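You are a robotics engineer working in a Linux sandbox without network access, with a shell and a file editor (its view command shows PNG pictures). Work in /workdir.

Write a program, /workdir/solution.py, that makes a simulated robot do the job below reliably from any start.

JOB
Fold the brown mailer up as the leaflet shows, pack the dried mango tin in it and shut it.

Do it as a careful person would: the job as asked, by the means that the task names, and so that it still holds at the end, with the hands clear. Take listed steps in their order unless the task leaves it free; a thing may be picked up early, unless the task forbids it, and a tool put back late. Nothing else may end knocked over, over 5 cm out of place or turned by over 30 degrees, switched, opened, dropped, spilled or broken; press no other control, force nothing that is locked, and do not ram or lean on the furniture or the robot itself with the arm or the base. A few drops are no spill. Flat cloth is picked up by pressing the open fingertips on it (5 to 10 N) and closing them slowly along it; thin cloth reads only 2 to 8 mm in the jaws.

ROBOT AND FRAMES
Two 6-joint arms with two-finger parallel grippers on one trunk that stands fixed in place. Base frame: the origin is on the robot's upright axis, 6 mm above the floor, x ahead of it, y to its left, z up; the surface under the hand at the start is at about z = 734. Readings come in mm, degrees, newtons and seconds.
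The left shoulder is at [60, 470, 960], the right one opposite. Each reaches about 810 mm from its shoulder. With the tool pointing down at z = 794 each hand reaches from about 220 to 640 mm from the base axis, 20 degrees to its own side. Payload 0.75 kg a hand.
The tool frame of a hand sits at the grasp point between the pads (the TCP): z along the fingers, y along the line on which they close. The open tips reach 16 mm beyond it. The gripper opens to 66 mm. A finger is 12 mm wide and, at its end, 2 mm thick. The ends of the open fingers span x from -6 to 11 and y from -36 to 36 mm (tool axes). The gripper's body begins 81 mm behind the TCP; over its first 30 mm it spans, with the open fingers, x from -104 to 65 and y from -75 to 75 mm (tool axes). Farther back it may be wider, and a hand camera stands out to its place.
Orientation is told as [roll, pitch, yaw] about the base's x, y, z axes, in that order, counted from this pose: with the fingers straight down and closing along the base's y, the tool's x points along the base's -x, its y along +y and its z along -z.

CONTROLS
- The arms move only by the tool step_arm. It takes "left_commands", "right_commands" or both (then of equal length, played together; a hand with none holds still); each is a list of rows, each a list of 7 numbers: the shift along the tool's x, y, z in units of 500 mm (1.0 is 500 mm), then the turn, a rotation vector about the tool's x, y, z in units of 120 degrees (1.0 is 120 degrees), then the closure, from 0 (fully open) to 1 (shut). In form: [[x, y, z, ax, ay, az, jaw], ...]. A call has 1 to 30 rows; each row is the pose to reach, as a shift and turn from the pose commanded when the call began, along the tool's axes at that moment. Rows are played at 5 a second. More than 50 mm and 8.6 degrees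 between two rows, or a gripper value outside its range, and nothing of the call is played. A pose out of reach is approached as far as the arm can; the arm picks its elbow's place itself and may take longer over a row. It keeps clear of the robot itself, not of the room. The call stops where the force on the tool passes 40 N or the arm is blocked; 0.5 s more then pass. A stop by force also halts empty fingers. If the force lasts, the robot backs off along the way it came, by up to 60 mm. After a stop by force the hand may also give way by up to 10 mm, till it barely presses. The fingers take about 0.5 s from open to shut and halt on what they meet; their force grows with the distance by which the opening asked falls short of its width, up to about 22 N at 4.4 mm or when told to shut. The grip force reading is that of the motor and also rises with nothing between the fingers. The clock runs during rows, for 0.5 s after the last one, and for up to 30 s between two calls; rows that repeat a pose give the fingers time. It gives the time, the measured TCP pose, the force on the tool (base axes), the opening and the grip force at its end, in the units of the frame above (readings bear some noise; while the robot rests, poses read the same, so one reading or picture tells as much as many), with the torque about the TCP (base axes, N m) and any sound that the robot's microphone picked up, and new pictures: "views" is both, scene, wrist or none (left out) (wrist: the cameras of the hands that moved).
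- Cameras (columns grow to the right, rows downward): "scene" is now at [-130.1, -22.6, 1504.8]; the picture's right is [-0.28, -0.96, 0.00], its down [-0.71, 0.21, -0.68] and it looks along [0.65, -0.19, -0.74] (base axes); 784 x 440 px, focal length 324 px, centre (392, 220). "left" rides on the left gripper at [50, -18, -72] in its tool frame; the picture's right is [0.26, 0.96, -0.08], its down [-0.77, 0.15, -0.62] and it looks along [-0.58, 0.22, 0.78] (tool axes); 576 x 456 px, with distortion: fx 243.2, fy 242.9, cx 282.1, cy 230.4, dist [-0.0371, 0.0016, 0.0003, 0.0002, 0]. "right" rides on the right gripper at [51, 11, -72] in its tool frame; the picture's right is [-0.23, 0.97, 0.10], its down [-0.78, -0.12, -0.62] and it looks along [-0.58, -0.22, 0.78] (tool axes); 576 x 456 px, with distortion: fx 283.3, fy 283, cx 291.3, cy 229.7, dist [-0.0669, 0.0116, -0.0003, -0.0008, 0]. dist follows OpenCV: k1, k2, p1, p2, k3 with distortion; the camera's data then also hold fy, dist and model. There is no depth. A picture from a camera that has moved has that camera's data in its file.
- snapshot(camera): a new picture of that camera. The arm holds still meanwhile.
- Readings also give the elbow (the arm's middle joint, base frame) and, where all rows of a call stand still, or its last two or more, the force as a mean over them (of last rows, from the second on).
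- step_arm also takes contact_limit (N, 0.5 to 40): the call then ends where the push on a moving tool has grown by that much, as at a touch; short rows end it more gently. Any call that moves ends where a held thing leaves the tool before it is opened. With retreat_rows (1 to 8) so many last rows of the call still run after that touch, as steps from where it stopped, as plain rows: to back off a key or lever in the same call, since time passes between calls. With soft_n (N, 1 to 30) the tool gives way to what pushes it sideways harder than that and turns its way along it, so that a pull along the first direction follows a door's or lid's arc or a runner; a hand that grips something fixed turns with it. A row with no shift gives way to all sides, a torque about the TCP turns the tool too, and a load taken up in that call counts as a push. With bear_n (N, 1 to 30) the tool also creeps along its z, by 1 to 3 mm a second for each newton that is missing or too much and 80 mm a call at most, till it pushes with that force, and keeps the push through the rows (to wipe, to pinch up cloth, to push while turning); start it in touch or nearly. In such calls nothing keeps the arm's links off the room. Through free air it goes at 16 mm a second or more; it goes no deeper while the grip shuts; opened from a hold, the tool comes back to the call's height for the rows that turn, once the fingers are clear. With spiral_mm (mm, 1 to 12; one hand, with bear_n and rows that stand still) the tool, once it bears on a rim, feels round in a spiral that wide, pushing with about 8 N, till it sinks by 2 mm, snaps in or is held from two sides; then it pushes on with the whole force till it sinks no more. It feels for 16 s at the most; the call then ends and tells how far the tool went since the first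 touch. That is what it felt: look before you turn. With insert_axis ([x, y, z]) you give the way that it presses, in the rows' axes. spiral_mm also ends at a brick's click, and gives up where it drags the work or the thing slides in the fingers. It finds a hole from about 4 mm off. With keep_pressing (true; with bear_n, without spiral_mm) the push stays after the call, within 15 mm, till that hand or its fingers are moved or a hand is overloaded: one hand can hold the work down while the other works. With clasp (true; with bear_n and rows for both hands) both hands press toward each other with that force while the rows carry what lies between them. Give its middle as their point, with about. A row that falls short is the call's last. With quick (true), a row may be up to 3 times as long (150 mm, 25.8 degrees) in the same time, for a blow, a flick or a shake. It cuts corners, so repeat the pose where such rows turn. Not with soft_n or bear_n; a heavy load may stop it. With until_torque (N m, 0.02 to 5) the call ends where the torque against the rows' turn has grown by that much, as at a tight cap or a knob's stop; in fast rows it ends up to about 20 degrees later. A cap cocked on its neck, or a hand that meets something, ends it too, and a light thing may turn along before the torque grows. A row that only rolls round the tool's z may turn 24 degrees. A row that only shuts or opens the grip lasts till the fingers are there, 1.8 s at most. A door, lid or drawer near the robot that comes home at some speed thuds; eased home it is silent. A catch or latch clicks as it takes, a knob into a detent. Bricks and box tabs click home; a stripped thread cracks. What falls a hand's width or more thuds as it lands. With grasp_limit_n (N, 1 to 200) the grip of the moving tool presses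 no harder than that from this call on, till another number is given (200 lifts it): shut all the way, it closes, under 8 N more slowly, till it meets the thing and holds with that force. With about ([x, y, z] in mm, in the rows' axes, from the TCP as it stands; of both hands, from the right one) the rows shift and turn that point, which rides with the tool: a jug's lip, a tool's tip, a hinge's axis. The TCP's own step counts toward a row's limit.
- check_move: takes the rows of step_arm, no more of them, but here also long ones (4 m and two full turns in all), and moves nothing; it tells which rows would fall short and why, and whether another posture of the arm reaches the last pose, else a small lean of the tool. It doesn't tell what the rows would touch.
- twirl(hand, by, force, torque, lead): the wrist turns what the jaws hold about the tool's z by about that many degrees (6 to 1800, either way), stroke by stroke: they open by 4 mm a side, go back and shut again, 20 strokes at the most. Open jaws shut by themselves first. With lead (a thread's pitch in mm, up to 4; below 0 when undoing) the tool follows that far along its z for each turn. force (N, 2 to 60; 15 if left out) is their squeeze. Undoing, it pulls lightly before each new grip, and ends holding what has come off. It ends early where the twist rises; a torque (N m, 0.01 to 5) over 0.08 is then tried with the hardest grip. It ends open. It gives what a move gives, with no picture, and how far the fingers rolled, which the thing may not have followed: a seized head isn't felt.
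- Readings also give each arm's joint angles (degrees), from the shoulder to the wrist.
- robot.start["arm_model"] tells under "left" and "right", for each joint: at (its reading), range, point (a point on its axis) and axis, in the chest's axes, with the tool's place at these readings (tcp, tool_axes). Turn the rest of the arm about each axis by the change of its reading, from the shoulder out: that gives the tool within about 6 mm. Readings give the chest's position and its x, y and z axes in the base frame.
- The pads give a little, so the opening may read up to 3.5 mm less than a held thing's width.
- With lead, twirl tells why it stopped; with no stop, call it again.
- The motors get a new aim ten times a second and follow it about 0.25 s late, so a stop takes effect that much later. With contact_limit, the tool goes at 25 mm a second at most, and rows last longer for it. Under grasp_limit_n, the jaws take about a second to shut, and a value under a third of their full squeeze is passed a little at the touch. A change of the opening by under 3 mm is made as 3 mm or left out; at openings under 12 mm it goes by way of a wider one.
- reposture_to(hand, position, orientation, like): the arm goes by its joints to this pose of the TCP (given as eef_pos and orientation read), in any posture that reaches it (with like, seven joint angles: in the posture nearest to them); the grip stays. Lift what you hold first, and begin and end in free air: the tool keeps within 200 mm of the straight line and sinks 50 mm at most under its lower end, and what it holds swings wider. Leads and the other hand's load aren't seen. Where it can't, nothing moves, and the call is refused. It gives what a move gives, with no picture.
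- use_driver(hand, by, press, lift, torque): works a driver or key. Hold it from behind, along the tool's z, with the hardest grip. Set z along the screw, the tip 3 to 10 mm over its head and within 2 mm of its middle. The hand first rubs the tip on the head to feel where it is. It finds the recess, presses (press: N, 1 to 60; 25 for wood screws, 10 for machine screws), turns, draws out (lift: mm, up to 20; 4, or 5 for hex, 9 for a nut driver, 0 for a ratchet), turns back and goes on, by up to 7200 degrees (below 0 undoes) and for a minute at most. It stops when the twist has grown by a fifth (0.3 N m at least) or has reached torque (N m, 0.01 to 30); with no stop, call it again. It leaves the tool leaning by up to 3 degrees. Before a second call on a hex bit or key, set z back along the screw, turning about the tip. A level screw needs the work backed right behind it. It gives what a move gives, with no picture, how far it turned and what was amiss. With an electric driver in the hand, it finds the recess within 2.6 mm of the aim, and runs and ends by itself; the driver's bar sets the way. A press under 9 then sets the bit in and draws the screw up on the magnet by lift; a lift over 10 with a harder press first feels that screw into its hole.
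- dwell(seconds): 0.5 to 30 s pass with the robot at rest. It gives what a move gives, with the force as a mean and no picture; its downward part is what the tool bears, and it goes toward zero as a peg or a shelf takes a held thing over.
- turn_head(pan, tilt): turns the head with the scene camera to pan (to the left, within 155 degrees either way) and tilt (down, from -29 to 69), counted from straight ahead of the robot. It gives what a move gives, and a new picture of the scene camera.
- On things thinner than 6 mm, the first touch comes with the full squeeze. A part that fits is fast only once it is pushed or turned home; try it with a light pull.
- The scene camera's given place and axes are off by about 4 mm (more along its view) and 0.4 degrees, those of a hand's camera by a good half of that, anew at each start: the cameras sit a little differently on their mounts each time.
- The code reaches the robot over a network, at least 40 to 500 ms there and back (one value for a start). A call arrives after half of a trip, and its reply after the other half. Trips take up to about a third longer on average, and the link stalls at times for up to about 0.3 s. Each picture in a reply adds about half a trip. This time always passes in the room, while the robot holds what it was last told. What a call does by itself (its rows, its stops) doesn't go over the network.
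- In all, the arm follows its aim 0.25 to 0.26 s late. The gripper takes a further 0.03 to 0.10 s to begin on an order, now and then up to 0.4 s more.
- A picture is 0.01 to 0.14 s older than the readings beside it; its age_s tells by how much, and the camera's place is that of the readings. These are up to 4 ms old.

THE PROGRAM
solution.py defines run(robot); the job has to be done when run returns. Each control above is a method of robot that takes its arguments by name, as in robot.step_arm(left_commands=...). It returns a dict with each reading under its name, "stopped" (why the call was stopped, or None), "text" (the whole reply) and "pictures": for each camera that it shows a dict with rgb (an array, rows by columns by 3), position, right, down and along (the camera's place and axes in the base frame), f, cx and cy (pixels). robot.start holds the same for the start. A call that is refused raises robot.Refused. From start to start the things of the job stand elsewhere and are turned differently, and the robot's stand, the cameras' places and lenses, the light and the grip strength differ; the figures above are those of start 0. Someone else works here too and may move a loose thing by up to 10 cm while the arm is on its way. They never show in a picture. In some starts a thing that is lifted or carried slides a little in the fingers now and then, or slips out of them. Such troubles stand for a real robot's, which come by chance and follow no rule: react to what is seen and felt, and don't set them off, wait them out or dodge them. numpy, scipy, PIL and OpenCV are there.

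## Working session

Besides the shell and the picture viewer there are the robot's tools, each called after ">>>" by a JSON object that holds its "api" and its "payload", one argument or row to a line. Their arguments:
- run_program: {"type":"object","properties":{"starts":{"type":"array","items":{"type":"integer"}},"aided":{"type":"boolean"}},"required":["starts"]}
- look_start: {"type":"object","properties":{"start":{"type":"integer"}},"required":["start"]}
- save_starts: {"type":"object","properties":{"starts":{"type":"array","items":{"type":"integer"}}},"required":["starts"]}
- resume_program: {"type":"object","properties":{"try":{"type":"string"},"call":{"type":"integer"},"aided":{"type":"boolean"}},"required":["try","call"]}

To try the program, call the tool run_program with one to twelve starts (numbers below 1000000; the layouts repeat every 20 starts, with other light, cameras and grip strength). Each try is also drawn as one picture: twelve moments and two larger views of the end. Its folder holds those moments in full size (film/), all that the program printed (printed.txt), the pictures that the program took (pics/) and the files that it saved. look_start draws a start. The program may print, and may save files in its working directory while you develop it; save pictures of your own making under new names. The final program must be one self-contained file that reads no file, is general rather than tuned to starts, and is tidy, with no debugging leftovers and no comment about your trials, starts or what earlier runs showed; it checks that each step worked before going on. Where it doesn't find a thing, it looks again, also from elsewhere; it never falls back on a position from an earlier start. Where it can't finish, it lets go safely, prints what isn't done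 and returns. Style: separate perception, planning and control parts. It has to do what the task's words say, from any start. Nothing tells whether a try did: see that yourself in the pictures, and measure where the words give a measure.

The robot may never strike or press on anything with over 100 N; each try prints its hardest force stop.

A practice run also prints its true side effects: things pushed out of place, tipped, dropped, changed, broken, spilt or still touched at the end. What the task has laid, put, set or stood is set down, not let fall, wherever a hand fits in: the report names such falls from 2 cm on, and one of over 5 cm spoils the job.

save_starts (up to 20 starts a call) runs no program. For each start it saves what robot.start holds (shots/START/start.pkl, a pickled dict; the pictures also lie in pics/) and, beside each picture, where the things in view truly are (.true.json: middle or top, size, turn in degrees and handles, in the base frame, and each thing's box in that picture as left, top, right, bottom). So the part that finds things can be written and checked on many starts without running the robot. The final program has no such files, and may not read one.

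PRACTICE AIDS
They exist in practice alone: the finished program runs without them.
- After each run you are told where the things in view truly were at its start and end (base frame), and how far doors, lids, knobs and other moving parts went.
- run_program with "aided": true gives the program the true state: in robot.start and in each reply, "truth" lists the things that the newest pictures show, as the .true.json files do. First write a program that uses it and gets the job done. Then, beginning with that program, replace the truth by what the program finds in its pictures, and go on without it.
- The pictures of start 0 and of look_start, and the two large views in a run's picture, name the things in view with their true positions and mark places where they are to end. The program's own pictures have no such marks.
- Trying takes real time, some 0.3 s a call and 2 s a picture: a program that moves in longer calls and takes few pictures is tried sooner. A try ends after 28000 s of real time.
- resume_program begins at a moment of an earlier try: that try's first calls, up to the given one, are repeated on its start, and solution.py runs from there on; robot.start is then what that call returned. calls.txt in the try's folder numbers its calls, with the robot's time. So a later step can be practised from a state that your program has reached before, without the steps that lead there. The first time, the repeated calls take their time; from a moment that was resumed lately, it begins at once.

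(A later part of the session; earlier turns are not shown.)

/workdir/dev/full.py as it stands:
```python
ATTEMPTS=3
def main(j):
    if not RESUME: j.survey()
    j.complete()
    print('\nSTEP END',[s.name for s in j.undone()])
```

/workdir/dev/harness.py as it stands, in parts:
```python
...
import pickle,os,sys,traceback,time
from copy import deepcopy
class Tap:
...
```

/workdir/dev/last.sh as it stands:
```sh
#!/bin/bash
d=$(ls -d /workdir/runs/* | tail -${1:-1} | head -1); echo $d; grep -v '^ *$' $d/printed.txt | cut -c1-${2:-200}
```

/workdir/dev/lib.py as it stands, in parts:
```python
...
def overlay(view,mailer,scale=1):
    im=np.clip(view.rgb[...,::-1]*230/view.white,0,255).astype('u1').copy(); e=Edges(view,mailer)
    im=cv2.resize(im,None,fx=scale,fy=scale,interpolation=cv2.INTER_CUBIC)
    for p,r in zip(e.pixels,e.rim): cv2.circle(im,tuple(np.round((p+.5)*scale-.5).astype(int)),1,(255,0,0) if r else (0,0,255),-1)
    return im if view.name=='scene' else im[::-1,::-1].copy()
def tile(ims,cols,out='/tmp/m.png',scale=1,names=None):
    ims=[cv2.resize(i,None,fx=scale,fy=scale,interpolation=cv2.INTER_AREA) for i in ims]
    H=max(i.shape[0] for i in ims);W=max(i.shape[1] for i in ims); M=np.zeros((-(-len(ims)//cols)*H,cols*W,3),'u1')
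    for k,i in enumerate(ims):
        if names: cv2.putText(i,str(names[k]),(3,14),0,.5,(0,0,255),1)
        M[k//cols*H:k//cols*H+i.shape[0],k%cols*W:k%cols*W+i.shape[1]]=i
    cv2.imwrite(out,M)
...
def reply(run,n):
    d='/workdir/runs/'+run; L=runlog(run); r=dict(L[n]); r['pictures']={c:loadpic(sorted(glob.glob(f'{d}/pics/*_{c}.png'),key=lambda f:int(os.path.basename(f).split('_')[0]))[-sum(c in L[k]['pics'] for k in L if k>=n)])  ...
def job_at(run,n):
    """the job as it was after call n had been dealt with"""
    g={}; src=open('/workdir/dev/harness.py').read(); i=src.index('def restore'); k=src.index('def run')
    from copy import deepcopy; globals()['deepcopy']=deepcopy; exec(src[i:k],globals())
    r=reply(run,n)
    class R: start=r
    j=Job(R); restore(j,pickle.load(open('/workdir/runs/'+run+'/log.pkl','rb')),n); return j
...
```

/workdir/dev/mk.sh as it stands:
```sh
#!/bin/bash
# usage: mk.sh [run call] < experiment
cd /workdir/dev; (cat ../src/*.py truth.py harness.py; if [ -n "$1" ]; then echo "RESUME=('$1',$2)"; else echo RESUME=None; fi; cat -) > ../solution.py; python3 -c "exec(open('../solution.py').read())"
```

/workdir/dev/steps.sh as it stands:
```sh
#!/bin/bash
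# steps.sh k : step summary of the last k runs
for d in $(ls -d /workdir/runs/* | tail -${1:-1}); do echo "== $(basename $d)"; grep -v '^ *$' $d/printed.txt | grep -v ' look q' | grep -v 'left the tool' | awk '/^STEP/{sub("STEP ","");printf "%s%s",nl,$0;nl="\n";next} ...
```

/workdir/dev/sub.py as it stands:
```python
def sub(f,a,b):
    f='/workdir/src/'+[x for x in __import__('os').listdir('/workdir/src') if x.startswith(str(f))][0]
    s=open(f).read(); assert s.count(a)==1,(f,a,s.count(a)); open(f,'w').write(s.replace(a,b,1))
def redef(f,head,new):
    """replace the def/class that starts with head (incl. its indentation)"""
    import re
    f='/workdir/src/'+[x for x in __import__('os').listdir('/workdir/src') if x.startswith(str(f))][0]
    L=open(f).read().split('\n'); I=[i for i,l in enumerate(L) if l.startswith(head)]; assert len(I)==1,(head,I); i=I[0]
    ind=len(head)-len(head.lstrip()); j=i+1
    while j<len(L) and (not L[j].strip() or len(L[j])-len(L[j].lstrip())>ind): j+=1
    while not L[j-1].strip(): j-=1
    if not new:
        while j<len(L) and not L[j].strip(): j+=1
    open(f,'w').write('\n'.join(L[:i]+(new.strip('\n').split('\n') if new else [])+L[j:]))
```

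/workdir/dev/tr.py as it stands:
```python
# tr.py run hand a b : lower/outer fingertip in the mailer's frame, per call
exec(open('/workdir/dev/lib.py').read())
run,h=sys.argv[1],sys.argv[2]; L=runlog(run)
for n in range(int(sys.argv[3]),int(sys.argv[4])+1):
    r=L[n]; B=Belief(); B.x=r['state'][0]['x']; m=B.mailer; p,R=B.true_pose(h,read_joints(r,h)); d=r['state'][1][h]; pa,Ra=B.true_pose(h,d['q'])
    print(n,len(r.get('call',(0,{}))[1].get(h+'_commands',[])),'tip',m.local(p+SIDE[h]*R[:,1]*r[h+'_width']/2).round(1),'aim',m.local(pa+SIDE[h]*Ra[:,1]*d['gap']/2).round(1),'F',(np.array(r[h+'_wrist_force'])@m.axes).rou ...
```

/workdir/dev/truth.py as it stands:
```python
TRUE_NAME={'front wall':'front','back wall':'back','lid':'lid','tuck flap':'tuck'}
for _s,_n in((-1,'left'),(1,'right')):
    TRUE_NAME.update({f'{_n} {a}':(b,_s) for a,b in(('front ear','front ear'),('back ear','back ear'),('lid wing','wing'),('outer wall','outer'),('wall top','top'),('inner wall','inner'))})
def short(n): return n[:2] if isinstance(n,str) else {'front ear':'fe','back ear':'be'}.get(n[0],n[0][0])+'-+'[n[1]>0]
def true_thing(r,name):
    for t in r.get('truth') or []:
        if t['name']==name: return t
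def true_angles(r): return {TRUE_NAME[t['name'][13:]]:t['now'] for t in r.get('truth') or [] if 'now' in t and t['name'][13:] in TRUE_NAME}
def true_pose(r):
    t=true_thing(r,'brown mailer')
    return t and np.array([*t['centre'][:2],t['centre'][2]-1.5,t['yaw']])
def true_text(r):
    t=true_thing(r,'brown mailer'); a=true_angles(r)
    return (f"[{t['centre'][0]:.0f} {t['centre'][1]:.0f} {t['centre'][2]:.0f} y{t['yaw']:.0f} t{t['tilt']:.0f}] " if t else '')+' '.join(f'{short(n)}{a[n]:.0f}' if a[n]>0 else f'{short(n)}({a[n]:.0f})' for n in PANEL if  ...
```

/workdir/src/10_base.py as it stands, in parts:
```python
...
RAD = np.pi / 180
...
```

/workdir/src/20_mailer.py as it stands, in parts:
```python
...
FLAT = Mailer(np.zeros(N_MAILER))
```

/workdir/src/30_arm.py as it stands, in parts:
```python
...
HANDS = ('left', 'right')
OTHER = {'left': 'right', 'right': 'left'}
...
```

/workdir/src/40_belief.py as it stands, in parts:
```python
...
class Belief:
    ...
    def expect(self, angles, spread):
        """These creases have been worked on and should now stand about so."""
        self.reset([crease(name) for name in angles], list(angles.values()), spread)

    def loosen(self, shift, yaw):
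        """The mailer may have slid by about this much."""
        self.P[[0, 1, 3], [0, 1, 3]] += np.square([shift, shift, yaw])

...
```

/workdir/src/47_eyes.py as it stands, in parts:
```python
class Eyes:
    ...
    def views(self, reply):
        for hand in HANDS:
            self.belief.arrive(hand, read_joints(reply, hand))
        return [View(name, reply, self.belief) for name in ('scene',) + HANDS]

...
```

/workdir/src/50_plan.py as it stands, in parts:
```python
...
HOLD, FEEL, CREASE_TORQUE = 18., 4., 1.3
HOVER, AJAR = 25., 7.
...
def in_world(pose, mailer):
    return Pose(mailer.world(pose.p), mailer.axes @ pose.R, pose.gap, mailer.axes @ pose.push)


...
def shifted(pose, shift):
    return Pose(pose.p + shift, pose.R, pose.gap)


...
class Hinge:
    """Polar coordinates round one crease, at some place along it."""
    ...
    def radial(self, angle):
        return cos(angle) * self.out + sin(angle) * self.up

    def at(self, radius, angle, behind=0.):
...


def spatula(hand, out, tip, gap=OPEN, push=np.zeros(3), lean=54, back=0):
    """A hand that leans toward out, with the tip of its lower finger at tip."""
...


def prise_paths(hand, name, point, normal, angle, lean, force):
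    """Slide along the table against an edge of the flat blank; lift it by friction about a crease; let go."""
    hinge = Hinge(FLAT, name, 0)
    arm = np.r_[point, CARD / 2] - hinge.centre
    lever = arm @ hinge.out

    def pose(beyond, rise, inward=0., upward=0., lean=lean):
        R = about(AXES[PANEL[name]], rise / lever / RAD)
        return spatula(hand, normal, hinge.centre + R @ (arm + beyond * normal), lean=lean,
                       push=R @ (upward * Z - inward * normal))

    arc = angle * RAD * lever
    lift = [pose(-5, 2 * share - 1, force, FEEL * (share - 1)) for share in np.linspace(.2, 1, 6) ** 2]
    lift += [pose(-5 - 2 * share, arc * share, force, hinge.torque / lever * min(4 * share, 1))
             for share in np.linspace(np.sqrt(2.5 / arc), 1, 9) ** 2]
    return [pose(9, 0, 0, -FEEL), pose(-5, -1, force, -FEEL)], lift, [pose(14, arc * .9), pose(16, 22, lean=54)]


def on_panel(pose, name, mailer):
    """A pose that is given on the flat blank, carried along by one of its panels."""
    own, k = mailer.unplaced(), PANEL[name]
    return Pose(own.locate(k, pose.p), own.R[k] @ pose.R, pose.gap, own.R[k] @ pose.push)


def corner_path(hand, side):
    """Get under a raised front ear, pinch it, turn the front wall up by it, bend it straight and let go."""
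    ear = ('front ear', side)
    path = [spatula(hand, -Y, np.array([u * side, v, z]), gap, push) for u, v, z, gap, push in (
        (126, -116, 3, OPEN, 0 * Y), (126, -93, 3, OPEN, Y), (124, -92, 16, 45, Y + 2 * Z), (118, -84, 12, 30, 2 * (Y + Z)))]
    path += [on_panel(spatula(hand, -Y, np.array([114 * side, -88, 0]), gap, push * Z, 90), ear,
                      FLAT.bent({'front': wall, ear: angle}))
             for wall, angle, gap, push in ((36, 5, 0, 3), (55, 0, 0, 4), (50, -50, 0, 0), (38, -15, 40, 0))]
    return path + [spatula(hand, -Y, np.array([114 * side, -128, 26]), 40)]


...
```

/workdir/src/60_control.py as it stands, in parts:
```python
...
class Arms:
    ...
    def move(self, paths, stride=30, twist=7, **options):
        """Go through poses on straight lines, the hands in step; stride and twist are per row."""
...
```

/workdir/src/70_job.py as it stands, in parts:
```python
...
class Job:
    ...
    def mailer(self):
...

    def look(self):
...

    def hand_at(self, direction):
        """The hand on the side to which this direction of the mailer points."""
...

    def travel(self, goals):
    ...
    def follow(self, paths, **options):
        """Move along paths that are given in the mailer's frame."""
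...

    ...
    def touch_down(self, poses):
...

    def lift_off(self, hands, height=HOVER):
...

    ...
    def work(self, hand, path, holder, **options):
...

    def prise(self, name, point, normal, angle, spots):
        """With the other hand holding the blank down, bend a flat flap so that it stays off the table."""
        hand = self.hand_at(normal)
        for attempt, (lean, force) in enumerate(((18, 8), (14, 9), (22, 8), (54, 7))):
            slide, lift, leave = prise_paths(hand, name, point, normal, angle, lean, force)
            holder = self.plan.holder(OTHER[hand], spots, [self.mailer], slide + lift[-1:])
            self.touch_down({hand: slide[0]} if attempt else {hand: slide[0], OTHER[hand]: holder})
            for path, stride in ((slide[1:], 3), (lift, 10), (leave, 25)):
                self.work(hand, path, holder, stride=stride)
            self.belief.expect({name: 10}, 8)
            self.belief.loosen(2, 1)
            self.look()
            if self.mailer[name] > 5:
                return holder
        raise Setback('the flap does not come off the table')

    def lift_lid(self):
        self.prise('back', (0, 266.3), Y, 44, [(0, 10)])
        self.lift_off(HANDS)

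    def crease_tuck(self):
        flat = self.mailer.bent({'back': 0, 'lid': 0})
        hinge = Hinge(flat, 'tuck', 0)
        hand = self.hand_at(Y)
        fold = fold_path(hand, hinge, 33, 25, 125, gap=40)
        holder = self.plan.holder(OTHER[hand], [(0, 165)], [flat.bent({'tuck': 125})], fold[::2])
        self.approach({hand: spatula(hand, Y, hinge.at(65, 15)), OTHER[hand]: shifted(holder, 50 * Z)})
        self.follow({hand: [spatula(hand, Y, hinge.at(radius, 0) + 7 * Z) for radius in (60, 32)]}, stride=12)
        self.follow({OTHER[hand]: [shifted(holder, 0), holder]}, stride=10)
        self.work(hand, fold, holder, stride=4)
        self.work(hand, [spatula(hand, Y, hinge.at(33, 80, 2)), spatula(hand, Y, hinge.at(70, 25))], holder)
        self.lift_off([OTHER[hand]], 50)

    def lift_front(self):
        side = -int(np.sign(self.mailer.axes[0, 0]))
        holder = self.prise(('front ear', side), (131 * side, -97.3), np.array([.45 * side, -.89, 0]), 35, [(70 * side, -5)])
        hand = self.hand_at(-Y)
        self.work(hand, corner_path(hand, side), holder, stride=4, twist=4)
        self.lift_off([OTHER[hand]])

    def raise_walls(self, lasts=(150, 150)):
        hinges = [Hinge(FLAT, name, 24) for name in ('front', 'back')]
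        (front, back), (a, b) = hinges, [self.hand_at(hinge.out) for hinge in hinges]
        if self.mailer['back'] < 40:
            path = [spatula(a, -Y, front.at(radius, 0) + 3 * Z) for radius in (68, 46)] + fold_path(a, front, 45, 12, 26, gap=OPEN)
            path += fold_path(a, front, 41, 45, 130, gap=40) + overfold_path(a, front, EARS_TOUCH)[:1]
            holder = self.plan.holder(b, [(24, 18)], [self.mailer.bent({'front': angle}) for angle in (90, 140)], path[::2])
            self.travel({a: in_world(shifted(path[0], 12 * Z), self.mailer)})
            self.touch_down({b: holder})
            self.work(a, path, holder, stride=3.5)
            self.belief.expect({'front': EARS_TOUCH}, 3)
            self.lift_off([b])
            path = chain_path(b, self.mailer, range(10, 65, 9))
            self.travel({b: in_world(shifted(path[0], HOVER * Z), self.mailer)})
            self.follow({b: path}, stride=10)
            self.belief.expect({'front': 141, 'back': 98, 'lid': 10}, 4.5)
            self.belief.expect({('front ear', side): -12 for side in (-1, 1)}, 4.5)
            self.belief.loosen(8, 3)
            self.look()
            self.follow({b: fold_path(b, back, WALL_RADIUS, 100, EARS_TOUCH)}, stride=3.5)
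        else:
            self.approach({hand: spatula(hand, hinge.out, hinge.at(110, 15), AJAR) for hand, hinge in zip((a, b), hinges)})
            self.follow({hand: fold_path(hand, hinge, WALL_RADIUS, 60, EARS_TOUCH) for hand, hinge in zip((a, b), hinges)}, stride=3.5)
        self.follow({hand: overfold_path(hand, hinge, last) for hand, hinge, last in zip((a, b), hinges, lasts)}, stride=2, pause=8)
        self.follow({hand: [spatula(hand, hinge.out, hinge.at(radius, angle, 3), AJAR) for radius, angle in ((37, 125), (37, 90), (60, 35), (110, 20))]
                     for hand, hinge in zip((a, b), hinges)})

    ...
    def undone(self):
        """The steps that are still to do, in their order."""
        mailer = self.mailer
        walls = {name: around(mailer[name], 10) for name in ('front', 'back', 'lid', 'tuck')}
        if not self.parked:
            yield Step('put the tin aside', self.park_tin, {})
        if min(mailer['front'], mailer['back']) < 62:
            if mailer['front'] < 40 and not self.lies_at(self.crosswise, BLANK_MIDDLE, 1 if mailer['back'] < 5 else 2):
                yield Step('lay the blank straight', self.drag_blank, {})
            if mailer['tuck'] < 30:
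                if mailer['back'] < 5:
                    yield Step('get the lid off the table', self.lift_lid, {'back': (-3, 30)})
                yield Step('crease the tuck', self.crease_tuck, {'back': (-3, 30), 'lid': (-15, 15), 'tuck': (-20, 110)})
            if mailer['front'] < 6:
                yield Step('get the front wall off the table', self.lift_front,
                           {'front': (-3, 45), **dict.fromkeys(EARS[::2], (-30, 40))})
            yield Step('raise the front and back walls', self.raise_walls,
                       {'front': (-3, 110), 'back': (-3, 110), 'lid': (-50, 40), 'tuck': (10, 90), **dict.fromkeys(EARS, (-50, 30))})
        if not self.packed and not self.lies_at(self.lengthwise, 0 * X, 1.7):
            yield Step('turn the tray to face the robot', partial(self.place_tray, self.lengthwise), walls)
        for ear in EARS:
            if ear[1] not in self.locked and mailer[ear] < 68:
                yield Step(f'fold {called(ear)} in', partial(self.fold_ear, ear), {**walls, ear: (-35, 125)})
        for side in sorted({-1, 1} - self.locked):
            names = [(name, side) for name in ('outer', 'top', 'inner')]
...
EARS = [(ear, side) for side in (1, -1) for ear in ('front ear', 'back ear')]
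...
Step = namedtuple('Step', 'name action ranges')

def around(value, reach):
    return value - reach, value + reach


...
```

```bash
cd /workdir; dev/steps.sh 4; df -h /workdir | tail -1
```

```text
== 068_start1
#3 7s put tin aside => [432 305 738 y150 t0] 
#17 46s lay blank straight => [412 98 738 y162 t0] 
#26 70s lay blank straight => [379 73 738 y175 t0] 
#35 91s get lid off table => [380 80 738 y175 t0] ba6 li5 
#54 142s crease tuck => [381 81 738 y175 t0] ba6 li5 tu62 
#64 170s get front wall off table ! 87 left hand out of reach, approached as far as arm can: row 5 (row 5: arm can't take that pose from this posture; short by 8.0 mm and 7.0  FAIL move was out of reach. ! 88 left hand out of reach, approached as far as arm can: row 1 (row 1: arm can't take that pose from this posture; short by 16.0 mm and 4.0 File "solution.py", line 1662, in lift_front holder = self.prise(('front ear', side), (131 * side, -97.3), np.array([.45 * side, -.89, 0]), 35, [(70 * side, -5)]) File "solution.py", line 1635, in prise self.work(hand, path, holder, stride=stride) File "solution.py", line 1625, in work self.follow({hand: path, OTHER[hand]: braced(holder, path)}, **options) File "solution.py", line 1540, in follow self.arms.move({hand: [in_world(pose, mailer) for pose in path] for hand, path in paths.items()}, **options) File "solution.py", line 1435, in move self.play(steps, **options) File "solution.py", line 1505, in play raise Setback(f'the move was {reason or "out of reach"}')<run_path>.Setback: move was out of reachDuring handling of above exception, another exception occurred:Traceback (most recent call last): File "solution.py", line 1975, in run main(j) File "solution.py", line 1982, in main j.complete() File "solution.py", line 1873, in complete self.attempt(step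) File "solution.py", line 1957, in _at print(f'STEP #{TAP.n} {TAP.last["time"]:.0f}s {step.name}'); _att(self,step) File "solution.py", line 1880, in attempt self.back_off() File "solution.py", line 1857, in back_off self.arms.move({hand: [free, shifted(free, 15 * Z - 50 * pose.R[:, 2])]}, stride=12) File "solution.py", line 1435, in move self.play(steps, **options) File "solution.py", line 1505, in play raise Setback(f'the move was {reason or "out of reach"}')<run_path>.Setback: move was out of reach
== 068_start2
#3 5s put tin aside FAIL tin has been moved. => [327 132 751 y-92 t0] 
#8 22s put tin aside => [327 132 751 y-92 t0] 
#22 46s lay blank straight => [416 66 751 y-169 t0] 
#30 65s lay blank straight => [416 66 751 y-178 t0] 
#38 80s get lid off table => [412 85 751 y-178 t0] ba6 li5 
#58 122s crease tuck => [414 85 751 y-179 t0] ba6 li5 tu67 
#67 144s get front wall off table ! 72 stopped in row 5 (left hand): force on tool passed its limit at 46 N (the readings are from after stop); commanded pose is now t FAIL move was stopped in row 5 (left hand): force on tool passed its limit at 46 N (the readings are from after stop); commanded  => [415 86 751 y-179 t0] ba6 li5 tu67 
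#76 162s get front wall off table ! 81 stopped in row 5 (left hand): force on tool passed its limit at 42 N (the readings are from after stop); commanded pose is now t FAIL move was stopped in row 5 (left hand): force on tool passed its limit at 42 N (the readings are from after stop); commanded  => [416 88 751 y-180 t0] ba6 li5 tu67 
#85 180s get front wall off table ! 90 stopped in row 5 (left hand): force on tool passed its limit at 43 N (the readings are from after stop); commanded pose is now t FAIL move was stopped in row 5 (left hand): force on tool passed its limit at 43 N (the readings are from after stop); commanded  => [416 89 751 y-180 t0] ba6 li5 tu67 
END ['get front wall off table', 'raise front and back walls', 'turn tray to face robot', 'fold right front ear in', 'fold right back ear in', 'fold left front ear in', 'fold left back ear in', 'get left side off table', 'roll left side over and lock it', 'get right side off table', 'roll right side over and lock it', 'fold left wing', 'fold right wing', 'pack tin', 'shut lid']
== 068_start3
#3 6s put tin aside => [368 124 740 y42 t0] 
#15 42s lay blank straight => [408 -49 740 y4 t0] 
#23 64s get lid off table => [405 -65 740 y4 t0] ba3 li7 
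#42 115s crease tuck => [405 -65 740 y4 t0] ba3 li8 tu66 
#51 142s get front wall off table ! 56 stopped in row 5 (right hand): force on tool passed its limit at 40 N (the readings are from after stop); commanded pose is now  FAIL move was stopped in row 5 (right hand): force on tool passed its limit at 40 N (the readings are from after stop); commanded => [407 -67 740 y4 t0] ba3 li8 tu66 
#60 165s get front wall off table ! 65 stopped in row 5 (right hand): force on tool passed its limit at 45 N (the readings are from after stop); commanded pose is now  FAIL move was stopped in row 5 (right hand): force on tool passed its limit at 45 N (the readings are from after stop); commanded => [407 -67 740 y5 t0] ba3 li8 tu66 
#69 188s get front wall off table ! 74 stopped in row 4 (right hand): force on tool passed its limit at 44 N (the readings are from after stop); commanded pose is now  FAIL move was stopped in row 4 (right hand): force on tool passed its limit at 44 N (the readings are from after stop); commanded => [408 -68 740 y5 t0] ba4 li8 tu66 
END ['get front wall off table', 'raise front and back walls', 'turn tray to face robot', 'fold right front ear in', 'fold right back ear in', 'fold left front ear in', 'fold left back ear in', 'get left side off table', 'roll left side over and lock it', 'get right side off table', 'roll right side over and lock it', 'fold left wing', 'fold right wing', 'pack tin', 'shut lid']
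== 068_start4
#3 6s put tin aside => [394 -13 743 y-46 t0] 
#15 34s lay blank straight => [417 -56 744 y-13 t0] 
#23 51s lay blank straight => [415 -62 744 y-5 t0] 
#31 67s get lid off table => [411 -81 743 y-5 t0] li10 WRONG li0
#50 111s crease tuck => [413 -79 743 y-4 t0] li10 tu68 
#59 135s get front wall off table ! 64 stopped in row 5 (right hand): force on tool passed its limit at 40 N (the readings are from after stop); commanded pose is now  FAIL move was stopped in row 5 (right hand): force on tool passed its limit at 40 N (the readings are from after stop); commanded => [414 -81 744 y-4 t0] li11 tu68 
#68 155s get front wall off table ! 73 stopped in row 5 (right hand): force on tool passed its limit at 45 N (the readings are from after stop); commanded pose is now  FAIL move was stopped in row 5 (right hand): force on tool passed its limit at 45 N (the readings are from after stop); commanded => [415 -82 744 y-3 t0] li11 tu68 
#77 174s get front wall off table ! 82 stopped in row 5 (right hand): force on tool passed its limit at 45 N (the readings are from after stop); commanded pose is now  FAIL move was stopped in row 5 (right hand): force on tool passed its limit at 45 N (the readings are from after stop); commanded => [415 -83 744 y-3 t0] li11 tu68 
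END ['get front wall off table', 'raise front and back walls', 'turn tray to face robot', 'fold right front ear in', 'fold right back ear in', 'fold left front ear in', 'fold left back ear in', 'get left side off table', 'roll left side over and lock it', 'get right side off table', 'roll right side over and lock it', 'fold left wing', 'fold right wing', 'pack tin', 'shut lid']
/dev/vda        252G  3.9G   78G   5% /
```

```bash
cd /workdir && python3 dev/tr.py 068_start2 left 68 73 | cut -c1-150; python3 dev/tr.py 068_start2 right 68 73| cut -c1-150; python3 dev/tr.py 068_start2 right 39 56| cut -c1-150; grep "#4[0-9]\|#5[0-9]" runs/068_start2/printed.txt | cut -c1-150; python3 - <<'E'
exec(open('/workdir/dev/lib.py').read())
r=reply('068_start2',69); j=job_at('068_start2',69)
tile([overlay(v,j.mailer) for v in j.eyes.views(r)],3,scale=.7)
E
```

```text
68 13 tip [ 133.2 -106.3   26.7] aim [ 135.  -105.3   26.5] F [-1.  1.  3.] q5 18 [414 85 751 y-179 t0] ba6 li5
69 1 tip [ 134.3 -105.8   26.1] aim [ 136.5 -104.9   25.8] F [-1. -0.  2.] q5 18 [414 85 751 y-179 t0] ba6 li5 tu67
70 4 tip [ 133.7 -105.5    1.4] aim [ 135.  -105.3   -2.5] F [ 4. -6. 21.] q5 14 [415 86 751 y-179 t0] ba6 li5 tu67
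71 6 tip [ 135.5 -107.4    1.2] aim [ 135.  -105.3    1.5] F [0. 0. 9.] q5 14 [415 86 751 y-179 t0] ba6 li5 tu67
72 5 tip [ 136.1 -107.6    1.1] aim [ 136.1 -107.6    1.1] F [-0. -1.  8.] q5 16 [415 86 751 y-179 t0] ba6 li5 tu67
73 7 tip [ 141.7 -119.    65.4] aim [ 141.9 -120.2   64.2] F [-3.  4. -3.] q5 26 [415 86 751 y-179 t0] ba6 li5 tu67
68 13 tip [71.2 -5.6 28.2] aim [70. -5. 29.] F [5. 6. 2.] q5 31 [414 85 751 y-179 t0] ba6 li5
69 1 tip [73.4 -4.8 27.8] aim [72.1 -4.2 28.6] F [4. 6. 3.] q5 31 [414 85 751 y-179 t0] ba6 li5 tu67
70 4 tip [71.1 -7.4  4.1] aim [69.9 -5.  -0. ] F [5. 8. 8.] q5 30 [415 86 751 y-179 t0] ba6 li5 tu67
71 6 tip [71.2 -7.1  3.2] aim [70. -5.  4.] F [-2. -4. 18.] q5 30 [415 86 751 y-179 t0] ba6 li5 tu67
72 5 tip [70.9 -7.4  4.5] aim [70.9 -7.4  4.5] F [-2. -2. -1.] q5 30 [415 86 751 y-179 t0] ba6 li5 tu67
73 0 tip [71.1 -8.   4.9] aim [70.9 -7.4  4.5] F [-2. -4.  1.] q5 30 [415 86 751 y-179 t0] ba6 li5 tu67
39 10 tip [  2.4 272.9  26.4] aim [  0.  275.3  26.5] F [3. 1. 1.] q5 45 [416 66 751 y-178 t0] 
40 1 tip [  3.2 272.6  27.6] aim [  0.9 275.   27.7] F [4. 3. 1.] q5 45 [416 66 751 y-178 t0] 
41 4 tip [  2.1 273.2  -0.4] aim [  0.  275.3  -2.5] F [ 5.  4. 10.] q5 42 [418 65 751 y-178 t0] 
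42 1 tip [  2.3 272.6   0.6] aim [  0.3 275.2  -4.6] F [ 7.  5. 16.] q5 42 [418 64 751 y-178 t0] 
43 6 tip [  2.6 273.8   0.4] aim [  0.  275.3   1.5] F [-3. -1.  9.] q5 42 [418 64 751 y-178 t0] 
44 5 tip [  1.1 267.3   1.1] aim [  0.  261.3   0.5] F [10. 18. 13.] q5 43 [418 65 751 y-178 t0] 
45 26 tip [ 15.  186.2 136.8] aim [  0.  202.4 142.4] F [ 6.  5. -1.] q5 64 [417 76 751 y-178 t0] li4
46 9 tip [ -0.8 278.9  24.9] aim [ -0.  281.1  25.1] F [-1. -0.  2.] q5 56 [417 76 751 y-178 t0] li4
47 1 tip [ -0.8 287.9  24.1] aim [ -0.1 290.6  24.4] F [-1. -0.  1.] q5 56 [417 76 751 y-178 t0] li4
48 10 tip [  0.2 272.9  27.3] aim [  0.  275.3  26.5] F [-1. -1.  3.] q5 48 [417 76 751 y-178 t0] li4
49 1 tip [  0.4 273.5  27.2] aim [  0.  275.6  26.8] F [-3. -1.  3.] q5 47 [417 76 751 y-178 t0] li4
50 4 tip [  0.3 273.1   0.9] aim [  0.  275.3  -2.3] F [ 2.  2. 10.] q5 44 [417 76 751 y-178 t0] li4
51 2 tip [  0.4 273.2   0.9] aim [  0.  275.3   1.5] F [-2. -2.  8.] q5 44 [417 76 751 y-178 t0] li4
52 5 tip [  3.8 257.4   1.5] aim [  0.  261.3   0.5] F [ 5. 13.  9.] q5 45 [412 80 751 y-178 t0] li4
53 26 tip [ 13.6 188.8 135.8] aim [ -0.  202.4 142.4] F [ 6.  7. -2.] q5 67 [411 85 751 y-178 t0] ba28 li23 tu3
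54 9 tip [  0.1 279.6  24.9] aim [ -0.  281.1  25.1] F [-2. -1.  2.] q5 55 [411 85 751 y-178 t0] ba6 li5
55 1 tip [ -5.8 288.5  24.9] aim [ -5.9 290.5  25.2] F [-0. -1.  2.] q5 56 [411 85 751 y-178 t0] ba6 li5
56 6 tip [ -6.7 288.3  51.7] aim [ -5.9 290.5  50.2] F [-6. -2. -4.] q5 56 [412 85 751 y-178 t0] ba6 li5
#40 84s look q0.89 [414 65 751 y-178]  | [416 66 751 y-178 t0] 
#47 98s look q0.85 [414 73 750 y-178] ba3 | [417 76 751 y-178 t0] li4
#49 102s look q0.89 [414 74 750 y-178] ba3 | [417 76 751 y-178 t0] li4
#55 115s look q0.81 [408 83 750 y-178] ba10 | [411 85 751 y-178 t0] ba6 li5
#58 122s look q0.83 [409 83 750 y-178] ba9 | [412 85 751 y-178 t0] ba6 li5
STEP #58 122s crease the tuck
```

View /tmp/m.png

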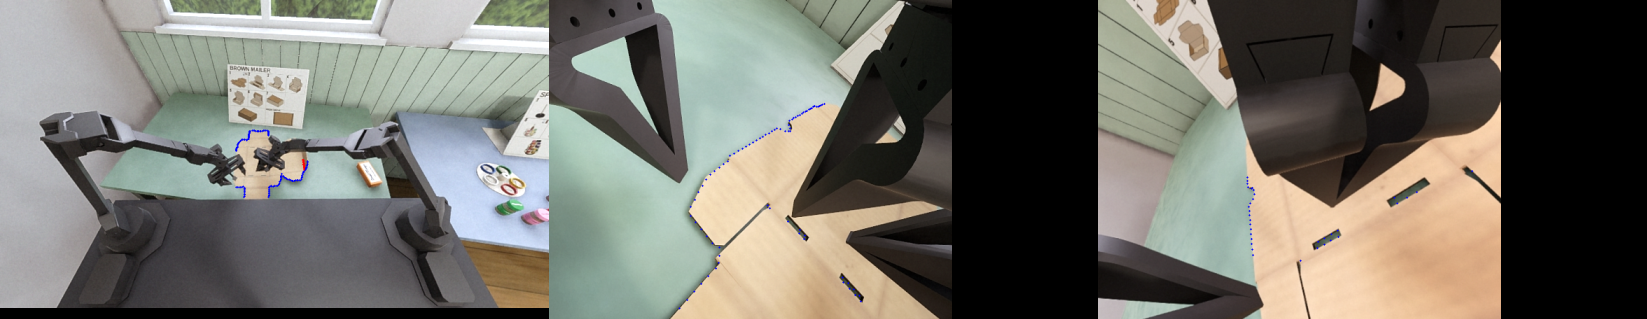

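```bash
cd /workdir && python3 - <<'E'
exec(open('/workdir/dev/sub.py').read())
redef(70,"    def lift_front","")
redef(50,"def corner_path","")
redef(50,"def on_panel","")
sub(70,"""            self.travel({a: in_world(shifted(path[0], 12 * Z), self.mailer)})
            self.touch_down({b: holder})
            self.work(a, path, holder, stride=3.5)
""","""            self.travel({a: in_world(shifted(path[0], 12 * Z), self.mailer)})
            seesaw = self.plan.holder(b, [(24, 128)], [self.mailer], path[:1])
            self.touch_down({b: seesaw})
            self.follow({a: path[:2]}, stride=6)
            self.follow({b: [shifted(seesaw, 30 * Z), shifted(holder, HOVER * Z), shifted(holder, 0), holder]}, stride=12)
            self.work(a, path[2:], holder, stride=3.5)
""")
sub(70,"""            if mailer['front'] < 6:
                yield Step('get the front wall off the table', self.lift_front,
                           {'front': (-3, 45), **dict.fromkeys(EARS[::2], (-30, 40))})
""","")
sub(70,"""            if mailer['tuck'] < 30:
                if mailer['back'] < 5:
                    yield Step('get the lid off the table', self.lift_lid, {'back': (-3, 30)})
                yield Step('crease the tuck', self.crease_tuck, {'back': (-3, 30), 'lid': (-15, 15), 'tuck': (-20, 110)})
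""","""            if not lid_is_up(mailer):
                yield Step('get the lid off the table', self.lift_lid, {'back': (-3, 30), 'lid': (-8, 16)})
            if mailer['tuck'] < 30:
                yield Step('crease the tuck', self.crease_tuck, {'back': (-3, 30), 'lid': (-8, 16), 'tuck': (-20, 110)})
""")
sub(70,"1 if mailer['back'] < 5 else 2","2.5 if lid_is_up(mailer) else 1")
sub(70,"def around(",'''def lid_is_up(mailer):
    return Hinge(mailer, 'tuck', 0).centre[2] > 17


def around(''')
redef(70,"    def prise","")
redef(70,"    def lift_lid",'''    def lift_lid(self):
        """With the other hand holding the blank down, bend the lid up so that it stays off the table."""
        hand = self.hand_at(Y)
        for attempt, (lean, force) in enumerate(((14, 9), (18, 8), (12, 9), (22, 8))):
            slide, lift, leave = prise_paths(hand, lean, force)
            holder = self.plan.holder(OTHER[hand], [(0, 10)], [self.mailer], slide + lift[-1:])
            self.touch_down({hand: slide[0]} if attempt else {hand: slide[0], OTHER[hand]: holder})
            for path, stride in ((slide[1:], 3), (lift, 10), (leave, 25)):
                self.work(hand, path, holder, stride=stride)
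            self.belief.expect({'back': 10}, 8)
            self.belief.expect({'lid': 4}, 4.5)
            self.belief.loosen(5, 2)
            self.look()
            if lid_is_up(self.mailer):
                break
        self.lift_off(HANDS)
''')
redef(50,"def prise_paths",'''def prise_paths(hand, lean, force):
    """Slide along the table against the end of the flat lid; lift it by friction; let go."""
    hinge, lever, arc = Hinge(FLAT, 'back', 0), 210, 160

    def pose(beyond, rise, inward=0., upward=0., lean=lean):
        angle = rise / lever / RAD
        return spatula(hand, Y, hinge.at(lever + beyond, angle), lean=lean,
                       push=upward * hinge.radial(angle + 90) - inward * hinge.radial(angle))

    lift = [pose(-5, 2 * share - 1, force, FEEL * (share - 1)) for share in np.linspace(.2, 1, 6) ** 2]
    lift += [pose(-5 - 2 * share, arc * share, force, hinge.torque / lever * min(4 * share, 1))
             for share in np.linspace(np.sqrt(2.5 / arc), 1, 9) ** 2]
    return [pose(9, 0, 0, -FEEL), pose(-5, -1, force, -FEEL)], lift, [pose(14, arc * .9), pose(16, 22, lean=54)]
''')
sub(70,"""                self.arms.move({hand: [free, shifted(free, 15 * Z - 50 * pose.R[:, 2])]}, stride=12)
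""","""                with suppress(Setback):
                    self.arms.move({hand: [free, shifted(free, 15 * Z - 50 * pose.R[:, 2])]}, stride=12)
""")
sub(10,"from copy import","from contextlib import suppress\nfrom copy import")
E
sed -i "s/| grep -v 'left the tool' |/| grep -v 'left the tool' | grep -v '^ *! .*\\\\(stopped\\\\|out of reach\\\\)' | sed 's,(the readings.*,,' |/" dev/steps.sh
dev/mk.sh 068_start2 67 <<'E'
def main(j):
    Tap.verbose=2
    j.attempt(next(j.undone()))
E
```

```text
(no output)
```

>>> {"api": "resume_program", "payload": {
  "try": "068_start2",
  "call": 67,
  "aided": true
}}

```text
start 2: the program ran to its end; ended at 199 s after 19 calls; force stops 0; side effects: none; picture: runs/069_start2/film.png
truly, at the start (base frame, mm): brown mailer middle [327.0, 132.0, 751.0], turned -92.0 degrees; dried mango tin middle [304.0, -140.0, 766.0], turned 36.0 degrees; brown mailer inside top [331.0, 131.0, 752.0], turned -92.0 degrees; brown mailer right inner wall middle [320.0, -45.0, 751.0], turned to 0.0 degrees (shut 90.0, open 0.0); brown mailer right wall top middle [321.0, -16.0, 751.0], turned to 0.0 degrees (shut 90.0, open 0.0); brown mailer right outer wall middle [322.0, 14.0, 751.0], turned to -0.0 degrees (shut 90.0, open 0.0); brown mailer right back ear middle [404.0, 16.0, 751.0], turned to 0.0 degrees (shut 90.0, open 0.0); brown mailer right front ear middle [241.0, 22.0, 751.0], turned to -0.0 degrees (shut 90.0, open 0.0); brown mailer right lid wing middle [489.0, 27.0, 751.0], turned to 0.0 degrees (shut 90.0, open 0.0); brown mailer left outer wall middle [331.0, 249.0, 751.0], turned to -0.0 degrees (shut 90.0, open 0.0); brown mailer left back ear middle [412.0, 241.0, 751.0], turned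 to 0.0 degrees (shut 90.0, open 0.0); brown mailer left wall top middle [332.0, 279.0, 751.0], turned to 0.0 degrees (shut 90.0, open 0.0); brown mailer left inner wall middle [333.0, 308.0, 751.0], turned to 0.0 degrees (shut 90.0, open 0.0); brown mailer back wall middle [410.0, 129.0, 751.0], turned to -0.0 degrees (shut 90.0, open 0.0); brown mailer left front ear middle [249.0, 247.0, 751.0], turned to -0.0 degrees (shut 90.0, open 0.0); brown mailer front wall middle [244.0, 135.0, 751.0], turned to 0.0 degrees (shut 90.0, open 0.0)
truly, at the end (base frame, mm): brown mailer middle [413.0, 82.0, 751.0], turned -179.0 degrees; dried mango tin middle [326.0, -421.0, 766.0], turned 13.0 degrees; brown mailer inside top [413.0, 78.0, 752.0], turned -179.0 degrees; brown mailer right lid wing middle [315.0, -11.0, 854.0], turned to 0.2 degrees (shut 90.0, open 0.0); brown mailer tuck flap middle [414.0, -20.0, 924.0], turned to 50.1 degrees (shut 90.0, open 0.0); brown mailer lid middle [414.0, -9.0, 853.0], turned to -10.0 degrees (shut 90.0, open 0.0); brown mailer right front ear middle [300.0, 143.0, 776.0], turned to -10.7 degrees (shut 90.0, open 0.0); brown mailer front wall middle [412.0, 139.0, 777.0], turned to 87.0 degrees (shut 90.0, open 0.0); brown mailer right back ear middle [301.0, 17.0, 775.0], turned to -2.4 degrees (shut 90.0, open 0.0); brown mailer back wall middle [413.0, 19.0, 777.0], turned to 76.6 degrees (shut 90.0, open 0.0); brown mailer left lid wing middle [512.0, -8.0, 854.0], turned to 0.1 degrees (shut 90.0, open 0.0); brown mailer right outer wall middle [295.0, 80.0, 751.0], turned to 0.0 degrees (shut 90.0, open 0.0); brown mailer right wall top middle [265.0, 80.0, 751.0], turned to -0.0 degrees (shut 90.0, open 0.0); brown mailer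 right inner wall middle [236.0, 80.0, 751.0], turned to -0.0 degrees (shut 90.0, open 0.0); brown mailer left front ear middle [524.0, 145.0, 776.0], turned to -10.7 degrees (shut 90.0, open 0.0); brown mailer left back ear middle [526.0, 19.0, 775.0], turned to -2.4 degrees (shut 90.0, open 0.0)
truly, parts that move: brown mailer right inner wall turns from 90 (shut) to 0 (open) degrees: 0 at the start, 0 to 0 on the way, -0 at the end; brown mailer right wall top turns from 90 (shut) to 0 (open) degrees: 0 at the start, 0 to 0 on the way, -0 at the end; brown mailer right outer wall turns from 90 (shut) to 0 (open) degrees: -0 at the start, -0 to 0.5 on the way, 0 at the end; brown mailer right back ear turns from 90 (shut) to 0 (open) degrees: 0 at the start, -15.7 to 0.1 on the way, -2.4 at the end; brown mailer right front ear turns from 90 (shut) to 0 (open) degrees: -0 at the start, -28.6 to -0 on the way, -10.7 at the end; brown mailer right lid wing turns from 90 (shut) to 0 (open) degrees: 0 at the start, 0 to 0.2 on the way, 0.2 at the end; brown mailer left outer wall turns from 90 (shut) to 0 (open) degrees: -0 at the start, -0 to 0.3 on the way, 0 at the end; brown mailer left back ear turns from 90 (shut) to 0 (open) degrees: 0 at the start, -15.7 to 0.1 on the way, -2.4 at the end
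```

```bash
cd /workdir && dev/last.sh
```

```text
/workdir/runs/069_start2
STEP #67 144s raise the front and back walls
#68 147s l(24,-123,17)e(0,1,0)w66 F(0,0,3) | [414 85 751 y-179 t0] ba6 li5 tu67
#69 149s r(23,127,29)e(-1,-1,0)w0 F(5,7,0) | [414 85 751 y-179 t0] ba6 li5 tu67
#70 150s look q0.87 [411 83 750 y-179] ba8 li3 tu70 | [414 85 751 y-179 t0] ba6 li5 tu67
#71 152s r(24,127,4)e(0,-1,4)w0 F(4,6,7) | [414 83 767 y-179 t11] ba6 li5 tu67
#72 153s r(24,127,3)e(0,-1,-1)w0 F(-1,-1,21) | [414 83 766 y-179 t11] ba6 li5 tu67
#73 155s l(23,-103,5)e(-1,0,0)w66 F(3,-2,2) | [414 83 766 y-179 t11] ba6 li5 tu67
#74 160s r(24,18,5)e(0,0,1)w0 F(0,-1,21) | [413 82 751 y-179 t0] fr8 ba6 li5
#75 167s l(27,-24,34)e(3,6,3)w18 F(-1,0,9) r(25,19,5)e(1,1,1)w0 F(2,6,17) | [413 81 751 y-179 t0] fr135 ba6 li5
#76 168s l(28,-24,33)e(4,6,3)w6 F(2,-2,11) r(25,19,5)e(1,1,1)w0 F(0,4,17) | [413 81 751 y-179 t0] fr137 ba6 li5 fe-(-4) fe+(-4)
#77 170s r(23,19,27)e(0,1,-2)w0 F(-5,-7,-4) | [413 81 751 y-179 t0] fr138 ba6 li5 fe-(-6) fe+(-6)
#78 175s r(15,251,31)e(1,0,0)w6 F(6,2,4) | [413 81 751 y-179 t0] fr139 ba6 li5 tu67 fe-(-6) fe+(-6)
#79 181s r(14,102,140)e(0,2,-1)w6 F(5,6,0) | [413 82 753 y-179 t2] fr141 ba61 li20 tu67 fe-(-11) fe+(-11)
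#80 185s r(21,48,48)e(7,-10,8)w6 F(4,7,7) | [413 82 751 y-179 t0] fr139 ba107 li8 tu67 fe-(-7) fe+(-7)
#81 185s look q0.88 [410 81 750 y-179] fr140 ba106 li10 tu70 fe-(-12) fe+(-12) | [413 82 751 y-179 t0] fr139 ba108 li8 tu66 fe-(-7) fe+(-7)
#82 189s r(22,28,34)e(-2,-2,4)w5 F(5,10,11) | [413 82 751 y-179 t0] fr139 ba131 li(-20) tu52 fe-(-7) fe+(-7)
#83 193s l(27,-21,26)e(3,4,3)w6 F(6,-11,19) r(23,21,28)e(-1,-3,4)w5 F(5,12,16) | [413 82 751 y-179 t0] fr149 ba144 li(-28) tu28 fe-(-29) be-(-16) fe+(-29) be+(-16)
#84 195s l(22,-160,39)e(-2,1,2)w7 F(-4,1,-5) r(23,158,38)e(-1,-3,1)w6 F(-5,-3,-6) | [413 82 751 y-179 t0] fr87 ba77 li(-10) tu50 fe-(-11) fe+(-11) be+(-2)
#85 198s l(61,-198,149)e(0,-1,3)w66 F(-1,0,-3) r(69,244,148)e(1,0,2)w66 F(1,-1,-4) | [413 82 751 y-179 t0] fr87 ba77 li(-10) tu50 fe-(-11) fe+(-11) be+(-2)
#86 199s look q0.86 [411 80 750 y-179] fr87 ba79 li(-14) tu50 fe-(-10) be-(-4) fe+(-11) be+(-4) | [413 82 751 y-179 t0] fr87 ba77 li(-10) tu50 fe-(-11) be-(-2) fe+(-11) be+(-2)
  => [413 82 751 y-179 t0] fr87 ba77 li(-10) tu50 fe-(-11) be-(-2) fe+(-11) be+(-2) 
```

```bash
cd /workdir && dev/mk.sh < dev/full.py; ls runs | tail -2
```

```text
068_start4
069_start2
```

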